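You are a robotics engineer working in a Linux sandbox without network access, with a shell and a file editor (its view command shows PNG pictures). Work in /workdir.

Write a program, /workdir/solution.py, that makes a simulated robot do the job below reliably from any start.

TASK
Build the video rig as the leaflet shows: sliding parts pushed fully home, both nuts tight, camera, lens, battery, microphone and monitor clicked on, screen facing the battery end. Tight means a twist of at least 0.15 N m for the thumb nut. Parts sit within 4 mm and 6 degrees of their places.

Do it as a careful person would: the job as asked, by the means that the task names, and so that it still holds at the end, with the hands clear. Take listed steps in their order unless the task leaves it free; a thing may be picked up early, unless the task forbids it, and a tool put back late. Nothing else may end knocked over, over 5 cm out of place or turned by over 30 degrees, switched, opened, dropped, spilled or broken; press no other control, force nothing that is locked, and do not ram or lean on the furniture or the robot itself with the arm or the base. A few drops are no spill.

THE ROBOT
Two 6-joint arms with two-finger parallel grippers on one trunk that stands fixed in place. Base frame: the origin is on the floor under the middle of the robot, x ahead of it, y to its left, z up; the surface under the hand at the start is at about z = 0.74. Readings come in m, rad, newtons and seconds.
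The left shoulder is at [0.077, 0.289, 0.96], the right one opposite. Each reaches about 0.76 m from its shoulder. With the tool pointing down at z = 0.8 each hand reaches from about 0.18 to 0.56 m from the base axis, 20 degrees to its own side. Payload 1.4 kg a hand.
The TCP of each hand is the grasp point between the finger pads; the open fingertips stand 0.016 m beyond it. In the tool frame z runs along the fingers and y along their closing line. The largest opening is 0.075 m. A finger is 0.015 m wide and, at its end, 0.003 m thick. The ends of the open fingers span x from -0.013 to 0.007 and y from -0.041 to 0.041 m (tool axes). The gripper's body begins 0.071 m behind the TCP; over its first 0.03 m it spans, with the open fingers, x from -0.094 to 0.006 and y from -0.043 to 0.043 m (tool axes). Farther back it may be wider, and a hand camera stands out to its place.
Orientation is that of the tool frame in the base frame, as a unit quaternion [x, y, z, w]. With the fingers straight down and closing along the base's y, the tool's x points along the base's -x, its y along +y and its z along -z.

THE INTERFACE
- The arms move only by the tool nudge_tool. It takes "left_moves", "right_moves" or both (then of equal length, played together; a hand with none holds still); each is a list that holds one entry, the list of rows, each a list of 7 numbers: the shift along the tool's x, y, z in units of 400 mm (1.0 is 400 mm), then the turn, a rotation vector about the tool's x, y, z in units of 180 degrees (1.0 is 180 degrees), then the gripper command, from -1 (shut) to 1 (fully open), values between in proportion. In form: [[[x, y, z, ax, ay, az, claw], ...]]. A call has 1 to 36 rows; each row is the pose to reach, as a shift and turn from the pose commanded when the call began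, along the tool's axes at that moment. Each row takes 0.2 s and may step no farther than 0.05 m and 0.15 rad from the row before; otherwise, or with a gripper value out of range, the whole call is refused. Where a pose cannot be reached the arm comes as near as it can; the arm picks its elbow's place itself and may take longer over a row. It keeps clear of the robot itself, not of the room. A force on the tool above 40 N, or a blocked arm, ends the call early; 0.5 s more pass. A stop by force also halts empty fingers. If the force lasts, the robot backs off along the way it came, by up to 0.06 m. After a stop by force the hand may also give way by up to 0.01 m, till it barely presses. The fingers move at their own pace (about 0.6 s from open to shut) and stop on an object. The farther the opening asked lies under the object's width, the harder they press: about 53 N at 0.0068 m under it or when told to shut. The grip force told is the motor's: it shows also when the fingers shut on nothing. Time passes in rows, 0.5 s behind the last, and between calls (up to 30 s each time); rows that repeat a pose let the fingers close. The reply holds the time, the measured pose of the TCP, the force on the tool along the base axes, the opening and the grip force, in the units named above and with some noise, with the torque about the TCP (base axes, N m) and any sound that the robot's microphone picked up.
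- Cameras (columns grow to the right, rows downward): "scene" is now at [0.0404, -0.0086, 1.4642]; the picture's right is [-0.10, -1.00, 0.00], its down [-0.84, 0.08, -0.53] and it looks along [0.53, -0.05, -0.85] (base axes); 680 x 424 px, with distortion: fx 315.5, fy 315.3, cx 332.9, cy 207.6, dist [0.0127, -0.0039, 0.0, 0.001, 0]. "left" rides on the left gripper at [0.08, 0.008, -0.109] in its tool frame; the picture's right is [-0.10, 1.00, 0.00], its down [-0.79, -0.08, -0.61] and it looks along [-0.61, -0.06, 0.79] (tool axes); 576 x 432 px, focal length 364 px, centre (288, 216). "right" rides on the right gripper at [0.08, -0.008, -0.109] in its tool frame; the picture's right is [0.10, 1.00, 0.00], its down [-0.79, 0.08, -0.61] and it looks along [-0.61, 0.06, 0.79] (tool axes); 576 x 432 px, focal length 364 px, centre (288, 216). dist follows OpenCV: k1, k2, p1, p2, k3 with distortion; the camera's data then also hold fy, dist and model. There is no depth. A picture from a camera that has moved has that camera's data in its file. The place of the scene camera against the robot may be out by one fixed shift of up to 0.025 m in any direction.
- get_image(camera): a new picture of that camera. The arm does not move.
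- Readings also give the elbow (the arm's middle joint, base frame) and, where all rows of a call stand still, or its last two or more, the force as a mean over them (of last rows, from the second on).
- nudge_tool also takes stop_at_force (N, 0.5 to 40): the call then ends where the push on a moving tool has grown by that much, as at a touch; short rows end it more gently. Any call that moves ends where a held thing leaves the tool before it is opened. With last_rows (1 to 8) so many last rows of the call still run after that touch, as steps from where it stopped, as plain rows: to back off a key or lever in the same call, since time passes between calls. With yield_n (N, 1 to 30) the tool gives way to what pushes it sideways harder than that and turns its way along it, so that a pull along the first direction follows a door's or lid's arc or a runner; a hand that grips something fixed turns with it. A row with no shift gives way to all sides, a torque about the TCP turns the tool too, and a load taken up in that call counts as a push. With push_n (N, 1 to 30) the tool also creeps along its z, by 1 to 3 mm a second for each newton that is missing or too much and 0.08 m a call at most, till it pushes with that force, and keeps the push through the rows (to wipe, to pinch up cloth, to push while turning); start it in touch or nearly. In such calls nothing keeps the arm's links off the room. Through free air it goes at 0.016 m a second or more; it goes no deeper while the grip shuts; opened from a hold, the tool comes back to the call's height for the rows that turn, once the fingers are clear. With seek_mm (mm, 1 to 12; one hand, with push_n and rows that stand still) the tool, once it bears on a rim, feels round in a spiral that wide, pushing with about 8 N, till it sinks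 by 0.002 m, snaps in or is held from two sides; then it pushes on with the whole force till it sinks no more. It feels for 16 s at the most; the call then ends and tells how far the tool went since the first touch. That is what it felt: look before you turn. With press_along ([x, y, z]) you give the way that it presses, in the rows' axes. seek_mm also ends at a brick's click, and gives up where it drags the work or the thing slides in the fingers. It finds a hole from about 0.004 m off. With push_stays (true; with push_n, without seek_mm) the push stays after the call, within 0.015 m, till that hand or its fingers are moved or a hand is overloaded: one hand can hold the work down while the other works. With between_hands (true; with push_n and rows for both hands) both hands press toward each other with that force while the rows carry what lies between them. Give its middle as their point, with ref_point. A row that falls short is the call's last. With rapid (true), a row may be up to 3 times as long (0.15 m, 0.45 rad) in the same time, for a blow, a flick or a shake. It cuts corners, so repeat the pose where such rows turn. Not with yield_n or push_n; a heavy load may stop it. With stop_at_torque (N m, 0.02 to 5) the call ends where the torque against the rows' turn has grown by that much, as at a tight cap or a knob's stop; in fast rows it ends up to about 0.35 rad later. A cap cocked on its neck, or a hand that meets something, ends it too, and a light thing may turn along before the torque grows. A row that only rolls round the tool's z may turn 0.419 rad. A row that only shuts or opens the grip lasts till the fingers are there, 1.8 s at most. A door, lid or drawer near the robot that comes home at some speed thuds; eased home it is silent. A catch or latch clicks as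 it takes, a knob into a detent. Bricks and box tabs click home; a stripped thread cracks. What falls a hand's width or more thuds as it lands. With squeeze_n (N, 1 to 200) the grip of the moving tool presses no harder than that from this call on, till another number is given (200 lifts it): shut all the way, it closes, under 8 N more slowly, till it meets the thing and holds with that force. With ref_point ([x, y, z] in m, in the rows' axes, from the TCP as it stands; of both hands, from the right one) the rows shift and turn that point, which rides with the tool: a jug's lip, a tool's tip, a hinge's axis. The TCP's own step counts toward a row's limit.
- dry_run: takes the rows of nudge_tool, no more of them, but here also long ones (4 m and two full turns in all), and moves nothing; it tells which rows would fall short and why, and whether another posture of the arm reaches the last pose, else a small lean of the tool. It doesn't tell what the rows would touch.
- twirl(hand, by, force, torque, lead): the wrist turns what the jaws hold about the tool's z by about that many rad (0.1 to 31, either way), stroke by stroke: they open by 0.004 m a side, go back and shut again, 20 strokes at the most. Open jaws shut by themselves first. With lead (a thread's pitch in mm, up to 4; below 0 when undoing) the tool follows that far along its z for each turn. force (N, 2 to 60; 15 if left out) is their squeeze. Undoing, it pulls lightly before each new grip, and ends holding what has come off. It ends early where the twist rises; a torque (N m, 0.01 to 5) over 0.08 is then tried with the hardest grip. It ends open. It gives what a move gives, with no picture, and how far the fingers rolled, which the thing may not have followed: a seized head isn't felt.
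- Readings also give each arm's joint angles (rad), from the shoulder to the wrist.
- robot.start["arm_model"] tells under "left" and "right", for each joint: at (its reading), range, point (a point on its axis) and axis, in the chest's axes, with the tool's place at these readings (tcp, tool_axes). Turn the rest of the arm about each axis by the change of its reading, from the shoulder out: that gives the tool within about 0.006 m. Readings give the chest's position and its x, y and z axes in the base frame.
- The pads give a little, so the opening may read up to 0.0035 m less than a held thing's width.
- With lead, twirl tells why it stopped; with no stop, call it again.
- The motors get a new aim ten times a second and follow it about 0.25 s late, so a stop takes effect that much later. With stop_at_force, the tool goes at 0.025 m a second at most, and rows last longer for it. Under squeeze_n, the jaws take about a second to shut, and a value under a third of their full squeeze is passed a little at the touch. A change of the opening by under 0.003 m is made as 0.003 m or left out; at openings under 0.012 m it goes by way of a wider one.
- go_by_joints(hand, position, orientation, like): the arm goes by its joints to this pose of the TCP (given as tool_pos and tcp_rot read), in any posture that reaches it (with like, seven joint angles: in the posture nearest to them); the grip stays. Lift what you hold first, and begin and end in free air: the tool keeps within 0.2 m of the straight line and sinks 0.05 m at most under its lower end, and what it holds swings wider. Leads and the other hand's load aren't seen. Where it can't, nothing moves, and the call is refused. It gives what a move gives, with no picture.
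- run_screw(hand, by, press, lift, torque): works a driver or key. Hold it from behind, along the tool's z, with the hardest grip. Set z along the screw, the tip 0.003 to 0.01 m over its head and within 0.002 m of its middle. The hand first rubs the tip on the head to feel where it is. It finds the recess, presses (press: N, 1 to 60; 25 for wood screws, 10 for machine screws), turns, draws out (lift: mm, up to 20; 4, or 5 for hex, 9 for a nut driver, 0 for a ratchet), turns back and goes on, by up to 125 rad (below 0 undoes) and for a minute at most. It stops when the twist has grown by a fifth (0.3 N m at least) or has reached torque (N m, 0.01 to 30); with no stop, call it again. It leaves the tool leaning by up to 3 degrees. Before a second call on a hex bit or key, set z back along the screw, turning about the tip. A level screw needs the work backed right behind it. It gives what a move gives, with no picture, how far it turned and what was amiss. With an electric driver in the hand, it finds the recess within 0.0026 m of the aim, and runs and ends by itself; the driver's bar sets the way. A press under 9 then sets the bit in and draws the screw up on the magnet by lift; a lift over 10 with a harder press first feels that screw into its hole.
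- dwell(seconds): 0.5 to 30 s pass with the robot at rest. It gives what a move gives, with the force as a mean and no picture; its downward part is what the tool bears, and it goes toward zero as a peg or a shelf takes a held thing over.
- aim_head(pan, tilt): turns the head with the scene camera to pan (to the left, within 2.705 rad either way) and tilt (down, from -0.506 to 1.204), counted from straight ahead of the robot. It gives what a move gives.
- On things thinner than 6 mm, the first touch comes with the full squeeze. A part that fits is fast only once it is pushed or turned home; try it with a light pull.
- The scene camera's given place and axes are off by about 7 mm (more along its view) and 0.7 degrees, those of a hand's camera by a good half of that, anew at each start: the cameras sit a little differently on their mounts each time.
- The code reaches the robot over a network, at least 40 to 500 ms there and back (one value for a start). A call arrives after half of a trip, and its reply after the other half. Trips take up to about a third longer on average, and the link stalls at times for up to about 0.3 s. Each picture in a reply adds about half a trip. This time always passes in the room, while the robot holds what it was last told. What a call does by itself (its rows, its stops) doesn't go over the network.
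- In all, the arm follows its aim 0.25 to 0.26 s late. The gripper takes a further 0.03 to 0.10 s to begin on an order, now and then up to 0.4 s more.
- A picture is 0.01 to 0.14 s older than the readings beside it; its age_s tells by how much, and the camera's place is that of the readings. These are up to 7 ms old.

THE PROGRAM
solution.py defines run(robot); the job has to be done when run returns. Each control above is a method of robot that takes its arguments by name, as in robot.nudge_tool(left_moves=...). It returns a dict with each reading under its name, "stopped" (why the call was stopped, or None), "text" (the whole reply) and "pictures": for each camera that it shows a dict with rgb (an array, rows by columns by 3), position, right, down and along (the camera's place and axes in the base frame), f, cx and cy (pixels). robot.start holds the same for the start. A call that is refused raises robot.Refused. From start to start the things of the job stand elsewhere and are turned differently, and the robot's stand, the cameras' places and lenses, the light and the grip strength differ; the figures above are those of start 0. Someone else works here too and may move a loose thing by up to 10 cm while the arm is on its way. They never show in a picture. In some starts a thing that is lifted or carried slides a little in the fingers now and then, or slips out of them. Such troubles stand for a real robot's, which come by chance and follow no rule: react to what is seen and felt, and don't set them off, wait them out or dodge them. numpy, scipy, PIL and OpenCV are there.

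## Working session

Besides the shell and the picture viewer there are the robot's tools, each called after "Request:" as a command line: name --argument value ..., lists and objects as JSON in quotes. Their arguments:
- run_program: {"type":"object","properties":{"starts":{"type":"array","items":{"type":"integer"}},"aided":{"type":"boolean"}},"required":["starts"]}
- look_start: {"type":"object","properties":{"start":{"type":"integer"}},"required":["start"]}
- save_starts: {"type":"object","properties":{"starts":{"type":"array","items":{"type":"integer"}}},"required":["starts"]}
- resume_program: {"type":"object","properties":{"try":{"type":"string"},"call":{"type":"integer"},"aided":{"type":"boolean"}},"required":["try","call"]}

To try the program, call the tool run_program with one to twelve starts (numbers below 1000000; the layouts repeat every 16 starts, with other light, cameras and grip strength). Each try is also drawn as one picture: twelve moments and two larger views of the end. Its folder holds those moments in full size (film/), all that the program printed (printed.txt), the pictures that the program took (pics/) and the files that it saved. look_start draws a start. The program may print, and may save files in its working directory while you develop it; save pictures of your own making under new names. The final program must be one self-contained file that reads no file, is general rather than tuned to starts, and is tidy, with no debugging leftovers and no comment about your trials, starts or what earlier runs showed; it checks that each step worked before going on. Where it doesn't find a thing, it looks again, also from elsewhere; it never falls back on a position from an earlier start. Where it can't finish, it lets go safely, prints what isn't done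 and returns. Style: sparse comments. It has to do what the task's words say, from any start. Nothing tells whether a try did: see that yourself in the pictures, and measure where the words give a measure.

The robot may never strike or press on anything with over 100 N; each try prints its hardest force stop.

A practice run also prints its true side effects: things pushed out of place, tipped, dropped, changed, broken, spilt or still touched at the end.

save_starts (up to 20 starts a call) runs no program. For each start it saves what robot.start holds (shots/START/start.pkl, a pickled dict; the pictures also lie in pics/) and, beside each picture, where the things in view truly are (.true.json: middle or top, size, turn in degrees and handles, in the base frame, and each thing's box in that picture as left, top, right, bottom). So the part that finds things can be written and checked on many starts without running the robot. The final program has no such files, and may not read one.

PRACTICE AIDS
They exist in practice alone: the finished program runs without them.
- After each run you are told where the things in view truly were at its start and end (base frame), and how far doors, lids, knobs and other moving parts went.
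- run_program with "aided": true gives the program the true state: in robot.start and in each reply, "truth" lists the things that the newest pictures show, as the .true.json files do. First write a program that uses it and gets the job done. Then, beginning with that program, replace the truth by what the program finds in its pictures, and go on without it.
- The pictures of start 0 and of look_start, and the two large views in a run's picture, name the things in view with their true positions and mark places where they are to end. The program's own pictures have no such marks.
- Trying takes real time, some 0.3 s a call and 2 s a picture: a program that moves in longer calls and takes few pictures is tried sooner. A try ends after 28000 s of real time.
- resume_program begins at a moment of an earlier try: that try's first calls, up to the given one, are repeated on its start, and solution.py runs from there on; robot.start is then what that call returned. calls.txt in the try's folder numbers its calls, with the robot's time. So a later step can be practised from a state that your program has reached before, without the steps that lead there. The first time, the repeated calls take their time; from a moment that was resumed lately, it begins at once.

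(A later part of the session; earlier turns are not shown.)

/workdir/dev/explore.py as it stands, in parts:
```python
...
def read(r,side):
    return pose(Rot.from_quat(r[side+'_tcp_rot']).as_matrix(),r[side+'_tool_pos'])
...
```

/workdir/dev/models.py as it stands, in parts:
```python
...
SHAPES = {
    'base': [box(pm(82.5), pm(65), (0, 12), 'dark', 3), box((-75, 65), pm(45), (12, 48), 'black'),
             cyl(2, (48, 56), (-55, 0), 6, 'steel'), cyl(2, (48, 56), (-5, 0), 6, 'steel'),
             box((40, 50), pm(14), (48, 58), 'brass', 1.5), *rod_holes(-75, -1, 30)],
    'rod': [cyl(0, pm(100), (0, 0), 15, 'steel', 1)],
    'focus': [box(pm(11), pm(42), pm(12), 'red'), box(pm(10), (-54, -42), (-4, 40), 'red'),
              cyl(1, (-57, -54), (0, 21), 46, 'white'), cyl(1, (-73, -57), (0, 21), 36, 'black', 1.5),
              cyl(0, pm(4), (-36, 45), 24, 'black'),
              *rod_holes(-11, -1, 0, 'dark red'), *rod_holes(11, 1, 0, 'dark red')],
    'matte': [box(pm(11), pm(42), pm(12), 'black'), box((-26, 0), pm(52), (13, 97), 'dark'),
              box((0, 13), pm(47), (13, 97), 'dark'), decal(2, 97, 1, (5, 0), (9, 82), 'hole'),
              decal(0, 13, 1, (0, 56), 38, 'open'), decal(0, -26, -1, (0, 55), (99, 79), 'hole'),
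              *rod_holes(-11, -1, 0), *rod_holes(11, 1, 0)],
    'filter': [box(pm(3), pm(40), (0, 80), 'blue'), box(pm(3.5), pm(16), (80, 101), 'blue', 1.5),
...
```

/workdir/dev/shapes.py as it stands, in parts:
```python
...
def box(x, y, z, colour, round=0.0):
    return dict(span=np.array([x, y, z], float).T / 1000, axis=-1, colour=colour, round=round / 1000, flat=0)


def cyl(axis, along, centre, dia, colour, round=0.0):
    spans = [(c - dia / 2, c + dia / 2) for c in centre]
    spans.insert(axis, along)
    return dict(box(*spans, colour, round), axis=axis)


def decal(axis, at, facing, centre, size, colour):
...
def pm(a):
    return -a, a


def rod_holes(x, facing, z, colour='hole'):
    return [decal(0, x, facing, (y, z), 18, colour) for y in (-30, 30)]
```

View /workdir/start0/pics/000_scene.png

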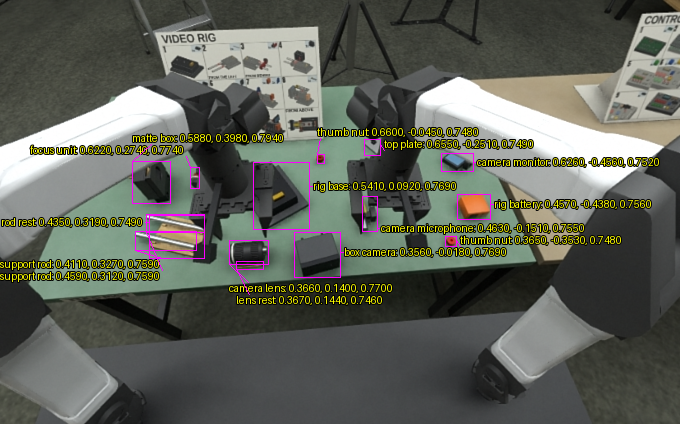

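```bash
cd /workdir && export OMP_NUM_THREADS=1 OPENBLAS_NUM_THREADS=1 && python3 - <<'E'
import re
s=open('dev/models.py').read()
s=s.replace("""[box(pm(82.5), pm(65), (0, 12), 'dark', 3), box((-75, 65), pm(45), (12, 48), 'black'),
             cyl(2, (48, 56), (-55, 0), 6, 'steel'), cyl(2, (48, 56), (-5, 0), 6, 'steel'),
             box((40, 50), pm(14), (48, 58), 'brass', 1.5), *rod_holes(-75, -1, 30)]""","""[box(pm(82.5), pm(65), (0, 14), 'dark', 3), box((-77.5, 63.5), pm(43), (14, 46), 'black'),
             cyl(2, (46, 54), (-57.5, 0), 6, 'steel'), cyl(2, (46, 54), (-7.5, 0), 6, 'steel'),
             box((37.5, 48.5), pm(14.5), (46, 58), 'brass', 1.5), *rod_holes(-77.5, -1, 31)]""")
s=s.replace("""[box(pm(11), pm(42), pm(12), 'red'), box(pm(10), (-54, -42), (-4, 40), 'red'),
              cyl(1, (-57, -54), (0, 21), 46, 'white'), cyl(1, (-73, -57), (0, 21), 36, 'black', 1.5),
              cyl(0, pm(4), (-36, 45), 24, 'black'),
              *rod_holes(-11, -1, 0, 'dark red'), *rod_holes(11, 1, 0, 'dark red')]""","""[box(pm(12.5), pm(43), pm(13), 'red'), box(pm(10), (-56, -43), (-2, 42), 'red'),
              cyl(1, (-59.5, -56), (0, 22), 46, 'white'), cyl(1, (-72, -59.5), (0, 22), 35, 'black', 1.5),
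              cyl(0, pm(4), (-37, 44), 24, 'black'),
              *rod_holes(-12.5, -1, 0, 'dark red'), *rod_holes(12.5, 1, 0, 'dark red')]""")
s=s.replace("""[box(pm(11), pm(42), pm(12), 'black'), box((-26, 0), pm(52), (13, 97), 'dark'),
              box((0, 13), pm(47), (13, 97), 'dark'), decal(2, 97, 1, (5, 0), (9, 82), 'hole'),
              decal(0, 13, 1, (0, 56), 38, 'open'), decal(0, -26, -1, (0, 55), (99, 79), 'hole'),
              *rod_holes(-11, -1, 0), *rod_holes(11, 1, 0)]""","""[box(pm(12.5), pm(43), pm(13), 'black'), box((-27.5, 0.5), pm(52), (14, 96), 'dark'),
              box((0.5, 12.5), pm(48), (14, 96), 'dark'), decal(2, 96, 1, (5, 0), (9, 82.5), 'hole'),
              decal(0, 12.5, 1, (0, 55), 38.5, 'open'), decal(0, -27.5, -1, (0, 55), (99, 78), 'hole'),
              *rod_holes(-12.5, -1, 0), *rod_holes(12.5, 1, 0)]""")
open('dev/models.py','w').write(s)
s=open('dev/shapes.py').read()
s=s.replace("(y, z), 18, colour","(y, z), 15.5, colour")
open('dev/shapes.py','w').write(s)
E
time python3 dev/geom.py base focus matte
```

```text
base scores [71. 77. 81. 84. 74. 77. 83. 69. 83. 75. 83. 74. 80. 74. 78. 82. 85. 80.]
  dark   box      [-82.5,82.5]     [-65.0,65.0]     [0.2,13.4]        max change 0.6
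  black  box      [-77.5,63.6]     [-43.1,43.0]     [13.2,45.9]       max change 0.8
  steel  CYL      c-57.7 d5.7      c-0.0 d5.7       [46.2,52.9]       max change 1.1
  steel  CYL      c-7.5 d5.4       c-0.1 d5.4       [46.3,53.0]       max change 1.0
  brass  box      [37.7,48.4]      [-14.3,14.4]     [51.3,57.8]       max change 5.3
  hole   CYL flat [-77.6,-77.5]    c-30.1 d15.4     c31.1 d15.4       max change 0.2
  hole   CYL flat [-77.6,-77.5]    c30.2 d15.4      c31.2 d15.4       max change 0.3
focus scores [79. 72. 80. 83. 76. 75. 78. 64. 69. 71. 70. 70. 71. 78.]
  red    box      [-12.3,12.4]     [-43.0,43.0]     [-13.0,13.6]      max change 0.6
  red    box      [-12.2,12.2]     [-56.6,-43.9]    [-1.8,42.0]       max change 2.2
  white  CYL      c-0.0 d46.0      [-59.7,-56.2]    c22.2 d46.0       max change 0.2
  black  CYL      c0.0 d34.9       [-72.0,-59.4]    c22.2 d34.9       max change 0.2
  black  CYL      [-4.0,3.9]       c-37.3 d24.6     c44.4 d24.6       max change 0.7
  dark r CYL flat [-12.4,-12.3]    c-30.1 d15.7     c0.0 d15.7        max change 0.2
  dark r CYL flat [-12.4,-12.3]    c30.3 d15.6      c0.1 d15.6        max change 0.4
  dark r CYL flat [12.4,12.5]      c-30.4 d20.2     c-3.0 d20.2       max change 5.4
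  dark r CYL flat [12.4,12.5]      c32.5 d21.6      c-2.8 d21.6       max change 5.9
matte scores [76. 80. 70. 69. 75. 81. 83. 84. 78. 84. 80. 81. 70. 83. 86. 65. 75. 73.]
  black  box      [-17.6,14.1]     [-42.9,42.9]     [-13.0,16.5]      max change 5.1
  dark   box      [-25.6,2.1]      [-52.0,52.0]     [17.0,96.0]       max change 3.0
  dark   box      [2.5,14.1]       [-48.0,47.9]     [16.8,95.9]       max change 2.8
  hole   box flat c6.7 d9.2        c-0.0 d82.4      c96.1 d0.1        max change 1.8
  open   CYL flat [14.1,14.2]      c-0.1 d38.5      c55.1 d38.5       max change 1.6
  hole   box flat c-25.7 d0.1      c-0.1 d103.5     c56.5 d78.8       max change 2.3
  hole   CYL flat [-17.7,-17.6]    c-33.1 d20.8     c3.9 d20.8        max change 6.6
  hole   CYL flat [-17.7,-17.6]    c30.2 d14.9      c-0.2 d14.9       max change 5.1
  hole   CYL flat [14.1,14.2]      c-30.2 d15.2     c-0.2 d15.2       max change 1.6
  hole   CYL flat [14.1,14.2]      c30.1 d15.4      c-0.5 d15.4       max change 1.6
real	0m10.892s
user	0m10.212s
sys	0m0.620s
```

View /workdir/tmp/m.png

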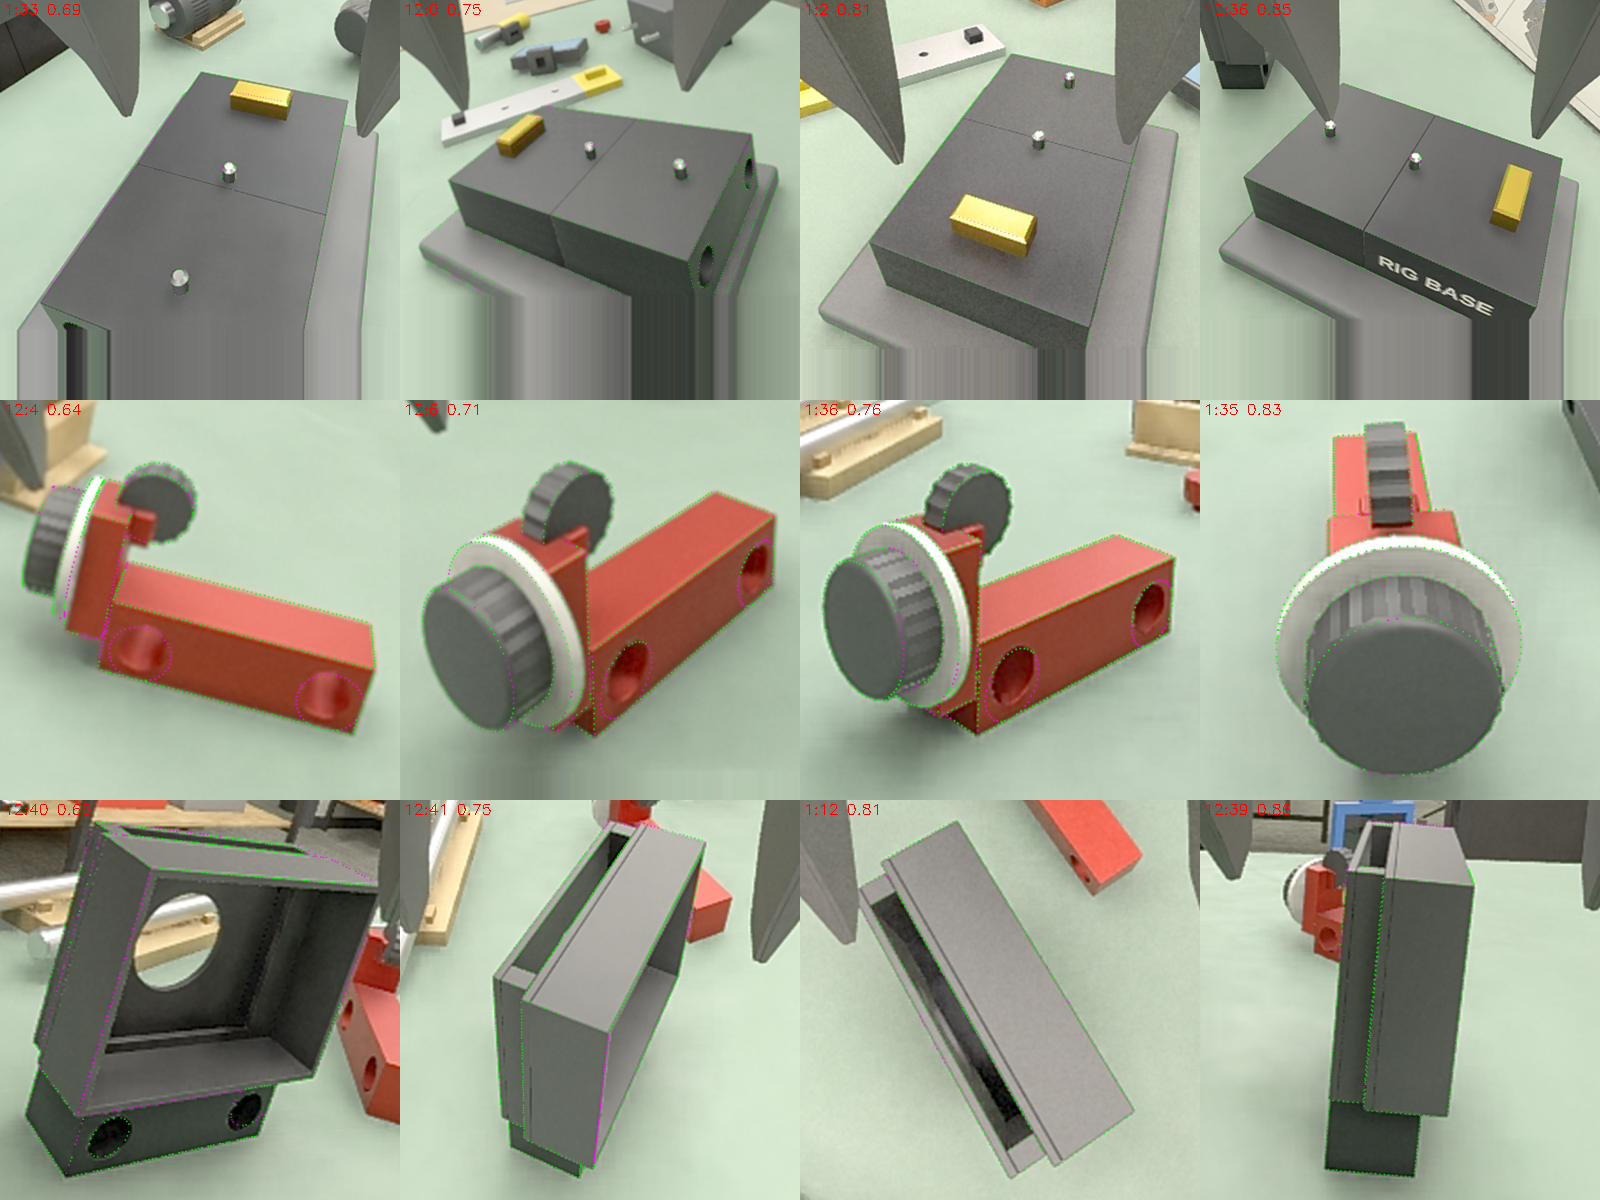

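```bash
cd /workdir && export OMP_NUM_THREADS=1 OPENBLAS_NUM_THREADS=1 && python3 - <<'E'
s=open('dev/models.py').read()
s=s.replace("""[box(pm(12.5), pm(43), pm(13), 'black'), box((-27.5, 0.5), pm(52), (14, 96), 'dark'),
              box((0.5, 12.5), pm(48), (14, 96), 'dark'), decal(2, 96, 1, (5, 0), (9, 82.5), 'hole'),
              decal(0, 12.5, 1, (0, 55), 38.5, 'open'), decal(0, -27.5, -1, (0, 55), (99, 78), 'hole'),
              *rod_holes(-12.5, -1, 0), *rod_holes(12.5, 1, 0)]""","""[box(pm(16), pm(43), (-13, 16.5), 'black'), box((-24, 4), pm(52), (16.5, 96), 'dark'),
              box((4, 16), pm(48), (16.5, 96), 'dark'), decal(2, 96, 1, (8.6, 0), (9, 82.5), 'hole'),
              decal(0, 16, 1, (0, 55), 38.5, 'open'), decal(0, -24, -1, (0, 56.2), (99, 75), 'black'),
              *rod_holes(-16, -1, 0), *rod_holes(16, 1, 0)]""")
s=s.replace("box(pm(10), (-56, -43), (-2, 42), 'red')","box(pm(12.3), (-56.3, -43.5), (-2, 42), 'red')")
open('dev/models.py','w').write(s)
E
python3 dev/geom.py filter plate camera; cp tmp/m.png tmp/m1.png; python3 dev/geom.py lens battery nut; cp tmp/m.png tmp/m2.png; python3 dev/geom.py mic monitor
```

```text
filter scores [65. 69. 75. 86. 75. 61. 70. 79. 71. 49. 70. 82. 62. 64.]
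  blue   box      [-3.6,3.3]       [-40.0,40.0]     [-0.0,79.2]       max change 0.8
  blue   box      [-3.8,3.7]       [-15.8,15.8]     [70.3,101.0]      max change 9.7
  tint   box flat c3.3 d0.1        c-0.0 d64.1      c44.8 d51.4       max change 11.1
  tint   box flat c-3.7 d0.1       c0.0 d64.0       c40.6 d59.8       max change 2.8
plate scores [88. 88. 93. 83. 87. 82. 81. 89. 96. 92. 87. 81. 87. 88. 87. 91. 96.]
  white  box      [-48.1,86.0]     [-22.0,22.0]     [-0.0,8.6]        max change 2.1
  yellow box      [-86.0,-48.1]    [-22.2,22.3]     [0.3,8.8]         max change 2.1
  yellow box      [-78.1,-57.6]    [-4.2,4.2]       [8.7,17.3]        max change 2.1
  black  box      [62.1,74.4]      [-6.1,6.1]       [8.7,17.3]        max change 1.9
  hole   CYL flat c-24.9 d7.3      c-0.0 d7.3       [8.6,8.7]         max change 0.6
  hole   CYL flat c25.1 d7.3       c-0.0 d7.3       [8.6,8.7]         max change 0.6
camera scores [88. 79. 81. 79. 78. 88. 72. 82. 78. 76. 80. 82. 87.]
  black  box      [-45.0,45.0]     [-29.0,29.0]     [-0.0,9.5]        max change 1.5
  grey   box      [-45.1,45.3]     [-29.0,29.3]     [10.0,70.1]       max change 2.0
  steel  CYL      c-25.0 d5.5      c0.2 d5.5        [70.5,87.4]       max change 0.6
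  steel  CYL      c25.3 d5.6       c0.3 d5.6        [70.5,87.3]       max change 0.7
  steel  CYL flat [-45.1,-45.0]    c0.0 d50.0       c39.0 d50.0       max change 0.0
  black  CYL flat [-45.2,-45.1]    c-0.6 d23.0      c40.2 d23.0       max change 1.7
  hole   CYL flat c-25.0 d6.7      c-0.0 d6.7       [-0.1,-0.0]       max change 0.2
  hole   CYL flat c25.3 d6.7       c-0.1 d6.7       [-0.1,-0.0]       max change 0.4
lens scores [67. 69. 73. 61. 69. 77. 62. 75. 67. 65. 72. 74. 80.]
  black  CYL      [-73.0,-68.0]    c-0.1 d47.7      c0.8 d47.7        max change 1.0
  white  CYL      [-68.0,-64.5]    c-0.1 d48.2      c0.7 d48.2        max change 1.0
  black  CYL      [-65.7,0.8]      c0.0 d48.6       c0.5 d48.6        max change 1.7
  steel  CYL      [1.2,10.0]       c-0.3 d21.5      c0.3 d21.5        max change 1.2
  glass  CYL flat [-73.1,-73.0]    c0.1 d43.1       c-2.7 d43.1       max change 3.7
battery scores [89. 80. 86. 66. 83. 72. 69. 98. 89. 74. 68. 74. 79. 98.]
  orange box      [-16.0,16.0]     [-28.0,28.0]     [-0.0,60.0]       max change 0.0
  black  box flat c0.2 d19.5       c28.0 d0.1       c41.4 d23.3       max change 1.4
  black  box flat c0.4 d19.5       c-28.0 d0.1      c41.4 d23.2       max change 1.6
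  dark r box flat c-1.6 d7.7       c-0.7 d29.3      c-0.1 d0.1        max change 3.3
nut scores [86. 81. 78. 81.]
  red    CYL      c-0.0 d22.0      c0.1 d22.0       [5.3,16.0]        max change 1.3
  dark r CYL      c-0.0 d14.1      c-0.0 d14.1      [0.2,4.0]         max change 0.2
  hole   CYL flat c0.0 d6.1        c-0.0 d6.1       [16.0,16.1]       max change 0.1
mic scores [62. 72. 68. 71. 66. 68. 78. 74. 68. 68. 74. 71. 67. 76. 77.]
  dark   box      [-17.4,12.8]     [-15.1,15.1]     [0.0,14.3]        max change 2.4
  dark   box      [-10.1,5.6]      [-5.7,5.5]       [12.0,27.7]       max change 3.1
  steel  CYL      [-5.8,40.0]      c-0.2 d19.8      c36.5 d19.8       max change 2.8
  yellow CYL      [-63.0,-5.3]     c0.3 d29.1       c36.5 d29.1       max change 2.3
  hole   box flat c-2.2 d20.7      c0.0 d8.7        c-0.0 d0.1        max change 2.4
monitor scores [70. 64. 81. 74. 66. 73. 79. 71. 81. 71. 82. 78. 70.]
  dark   box      [-15.0,15.3]     [-15.0,15.0]     [-0.0,13.6]       max change 1.6
  dark   box      [-7.8,8.0]       [-42.0,42.0]     [14.2,68.0]       max change 2.2
  screen box flat c8.0 d0.1        c0.1 d76.1       c40.8 d46.2       max change 2.2
  hole   box flat c-0.2 d12.6      c0.4 d11.7       c-0.1 d0.1        max change 1.1
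```

View /workdir/tmp/m1.png

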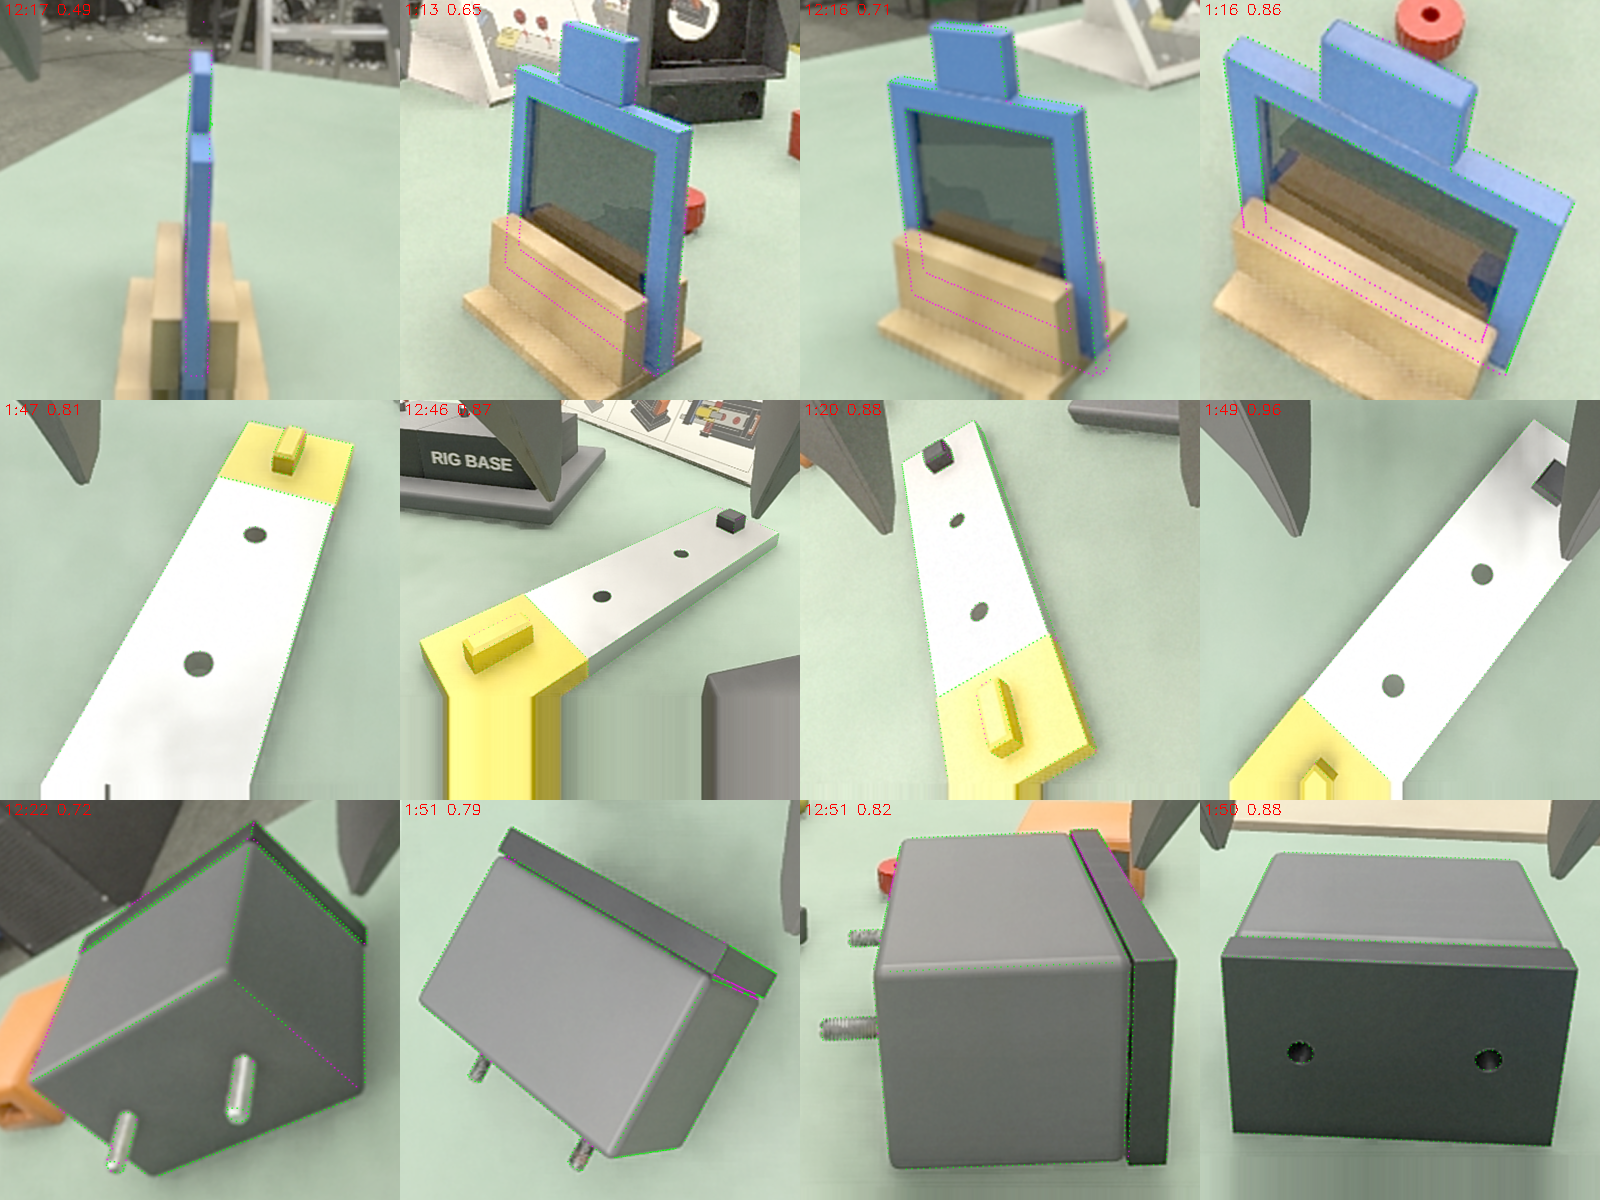

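View /workdir/tmp/m2.png

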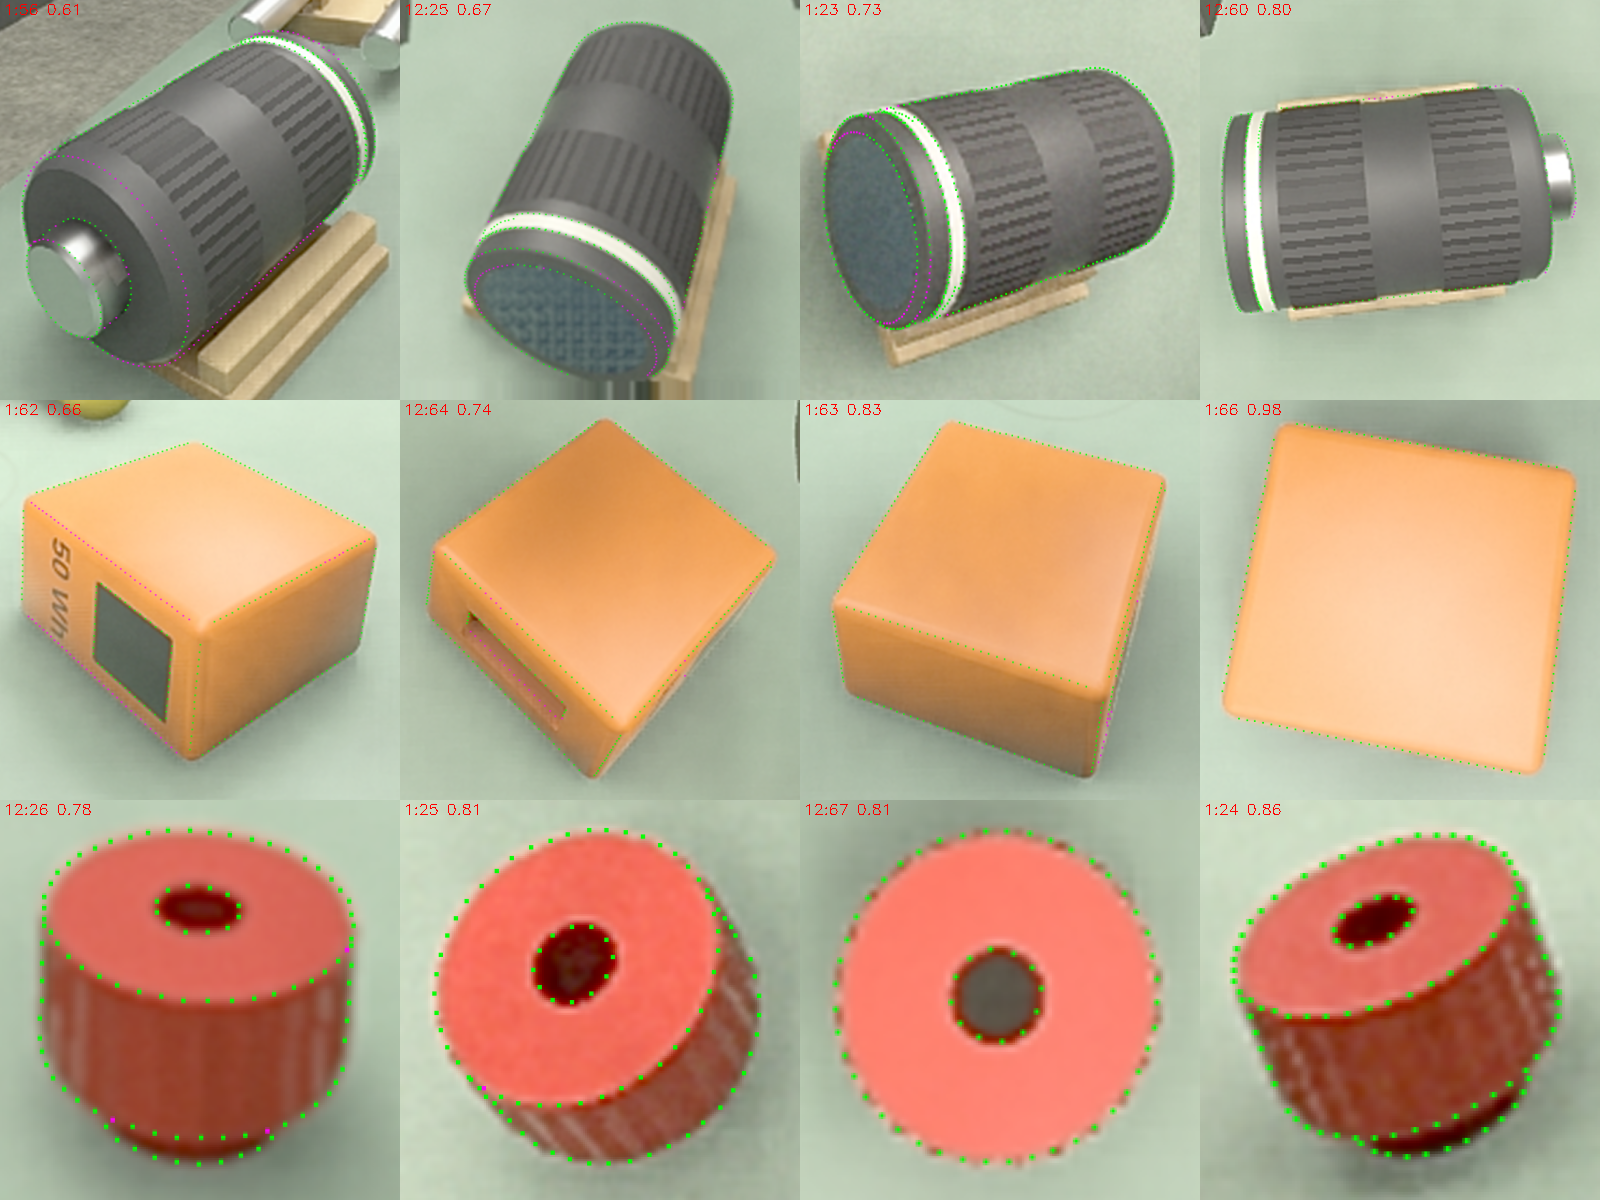

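View /workdir/tmp/m.png

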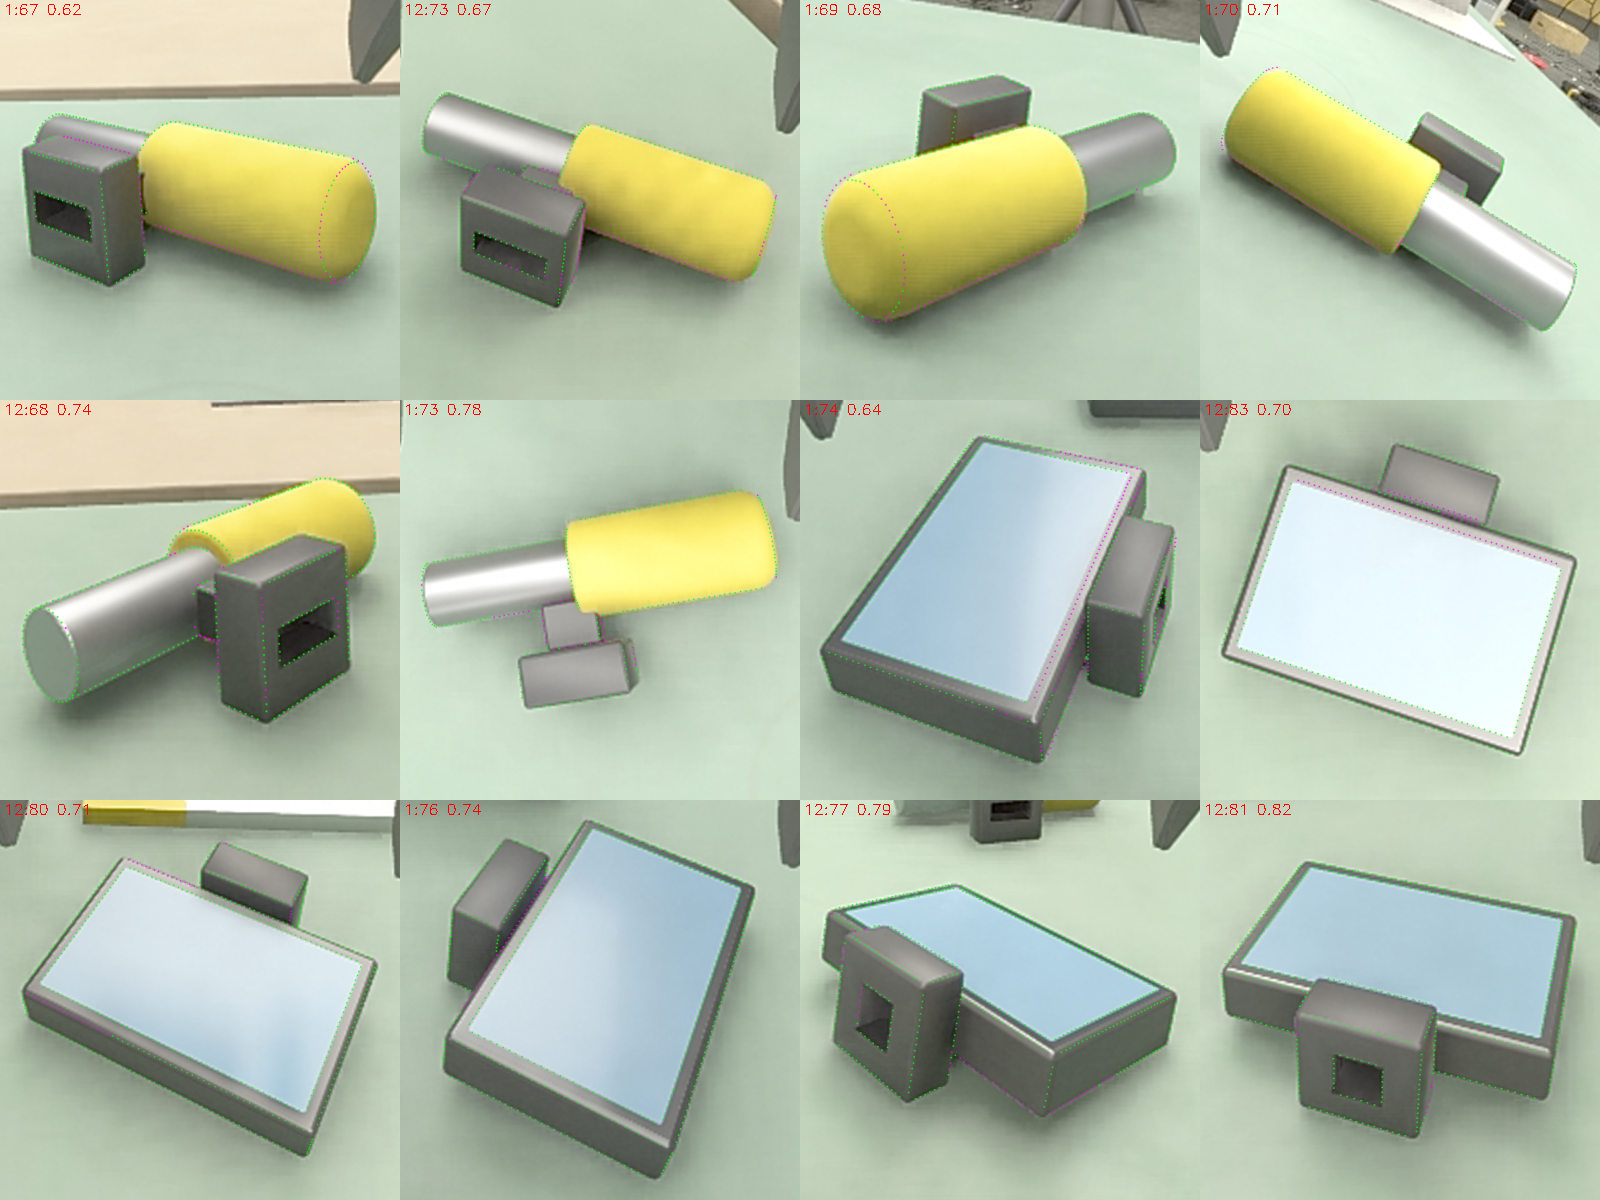

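```bash
cd /workdir && export OMP_NUM_THREADS=1 OPENBLAS_NUM_THREADS=1 && cat > dev/models.py <<'E'
from shapes import *

SHAPES = {
    'base': [box(pm(82.5), pm(65), (0, 13.5), 'dark', 3), box((-77.5, 63.5), pm(43), (13.5, 46), 'black'),
             cyl(2, (46, 53.5), (-57.5, 0), 5.8, 'steel', 0.8), cyl(2, (46, 53.5), (-7.5, 0), 5.8, 'steel', 0.8),
             box((37.7, 48.3), pm(14.3), (46, 58), 'brass', 1.5), *rod_holes(-77.5, -1, 31.1)],
    'rod': [cyl(0, pm(100), (0, 0), 15, 'steel', 1)],
    'focus': [box(pm(12.4), pm(43), (-13, 13.4), 'red'), box(pm(12.2), (-56.4, -43.7), (-2, 42), 'red'),
              cyl(1, (-59.6, -56.4), (0, 22.2), 46, 'white'), cyl(1, (-72, -59.6), (0, 22.2), 35, 'black', 1.5),
              cyl(0, pm(4), (-37.3, 44.3), 24.5, 'black'),
              *rod_holes(-12.4, -1, 0, 'dark red'), *rod_holes(12.4, 1, 0, 'dark red')],
    'matte': [box(pm(16), pm(43), (-13, 16.5), 'black'), box((-24, 4), pm(52), (16.5, 96), 'dark'),
              box((4, 16), pm(48), (16.5, 96), 'dark'), decal(2, 96, 1, (8.6, 0), (9, 82.5), 'hole'),
              decal(0, 16, 1, (0, 55), 38.5, 'open'), decal(0, -24, -1, (0, 56.2), (99, 75), 'black'),
              *rod_holes(-16, -1, 0), *rod_holes(16, 1, 0)],
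    'filter': [box(pm(3.5), pm(40), (0, 79), 'blue'), box(pm(3.6), pm(16), (79, 101), 'blue', 1.2),
               decal(0, 3.5, 1, (0, 39.5), (64, 62), 'tint'), decal(0, -3.5, -1, (0, 39.5), (64, 62), 'tint')],
    'plate': [box((-48, 86), pm(22), (0, 8.7), 'white'), box((-86, -48), pm(22), (0, 8.7), 'yellow'),
              box((-78, -58), pm(4.1), (8.7, 17.5), 'yellow', 1), box((62, 74), pm(6), (8.7, 17.5), 'black', 1),
              decal(2, 8.7, 1, (-25, 0), 7.3, 'hole'), decal(2, 8.7, 1, (25, 0), 7.3, 'hole')],
    'camera': [box(pm(45), pm(29), (0, 9.6), 'black'), box(pm(45), pm(29), (9.6, 70), 'grey', 3),
               cyl(2, (70, 87.5), (-25, 0), 5.7, 'steel', 0.5), cyl(2, (70, 87.5), (25, 0), 5.7, 'steel', 0.5),
               decal(0, -45, -1, (0, 40), 50, 'steel'), decal(0, -45.1, -1, (0, 40), 22.5, 'black'),
               decal(2, 0, -1, (-25, 0), 6.6, 'hole'), decal(2, 0, -1, (25, 0), 6.6, 'hole')],
    'lens': [cyl(0, (-73, -68), (0, 0), 47.5, 'black'), cyl(0, (-68, -64.5), (0, 0), 48, 'white'),
             cyl(0, (-64.5, 0), (0, 0), 48.4, 'black', 3), cyl(0, (0, 10), (0, 0), 21.5, 'steel', 1),
             decal(0, -73, -1, (0, 0), 40, 'glass')],
    'battery': [box(pm(16), pm(28), (0, 60), 'orange', 2.5), decal(1, 28, 1, (0, 41.4), (19.5, 23.3), 'black'),
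                decal(1, -28, -1, (0, 41.4), (19.5, 23.3), 'black'), decal(2, 0, -1, (0, 0), (11, 29), 'dark red')],
    'nut': [cyl(2, (5, 16), (0, 0), 22, 'red'), cyl(2, (0, 5), (0, 0), 14, 'dark red'),
            decal(2, 16, 1, (0, 0), 6.1, 'hole')],
    'mic': [box(pm(15), pm(15), (0, 14), 'dark', 1.5), box(pm(8), pm(5.5), (14, 28), 'dark'),
            cyl(0, (-3.2, 42.3), (0, 36.3), 19.8, 'steel'), cyl(0, (-60.7, -3.2), (0, 36.3), 28.8, 'yellow', 3),
            decal(2, 0, -1, (0, 0), (20.7, 8.7), 'hole')],
    'monitor': [box(pm(15), pm(15), (0, 14), 'dark', 1.5), box(pm(8), pm(42), (14, 68), 'dark', 1.5),
                decal(0, 8, 1, (0, 41), (76, 46), 'screen'), decal(2, 0, -1, (0, 0), (12.6, 12.6), 'hole')],
    'rod rest': [box(pm(60), pm(45), (0, 12), 'wood')],
    'lens rest': [box(pm(30), pm(30), (0, 4), 'wood'), box(pm(30), (17, 23), (4, 13), 'wood'),
                  box(pm(30), (-23, -17), (4, 13), 'wood')],
    'filter rest': [box(pm(25), pm(35), (0, 4), 'wood'), box((4, 14), pm(35), (4, 30), 'wood'),
                    box((-14, -4), pm(35), (4, 30), 'wood')],
}
E
python3 dev/geom.py 'rod rest' 'lens rest' 'filter rest'; cp tmp/m.png tmp/m1.png; python3 dev/crops.py 'box camera' 0.075
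```

```text
rod rest scores [85. 91. 96. 77. 77. 80. 85. 77. 90. 93. 81.]
  wood   box      [-60.0,60.0]     [-45.0,45.0]     [0.0,11.6]        max change 0.4
lens rest scores []
  wood   box      [-30.0,30.0]     [-30.0,30.0]     [0.0,4.0]         max change 0.0
  wood   box      [-30.0,30.0]     [17.0,23.0]      [4.0,13.0]        max change 0.0
  wood   box      [-30.0,30.0]     [-23.0,-17.0]    [4.0,13.0]        max change 0.0
filter rest scores [78. 83. 66. 76. 53. 62. 84. 78. 70. 82. 76. 64. 82. 76.]
  wood   box      [-25.0,25.1]     [-35.2,35.0]     [-0.0,4.3]        max change 0.3
  wood   box      [4.3,14.0]       [-35.2,35.0]     [4.4,29.6]        max change 0.4
  wood   box      [-14.0,-4.4]     [-35.3,34.8]     [4.6,29.6]        max change 0.6
13
```

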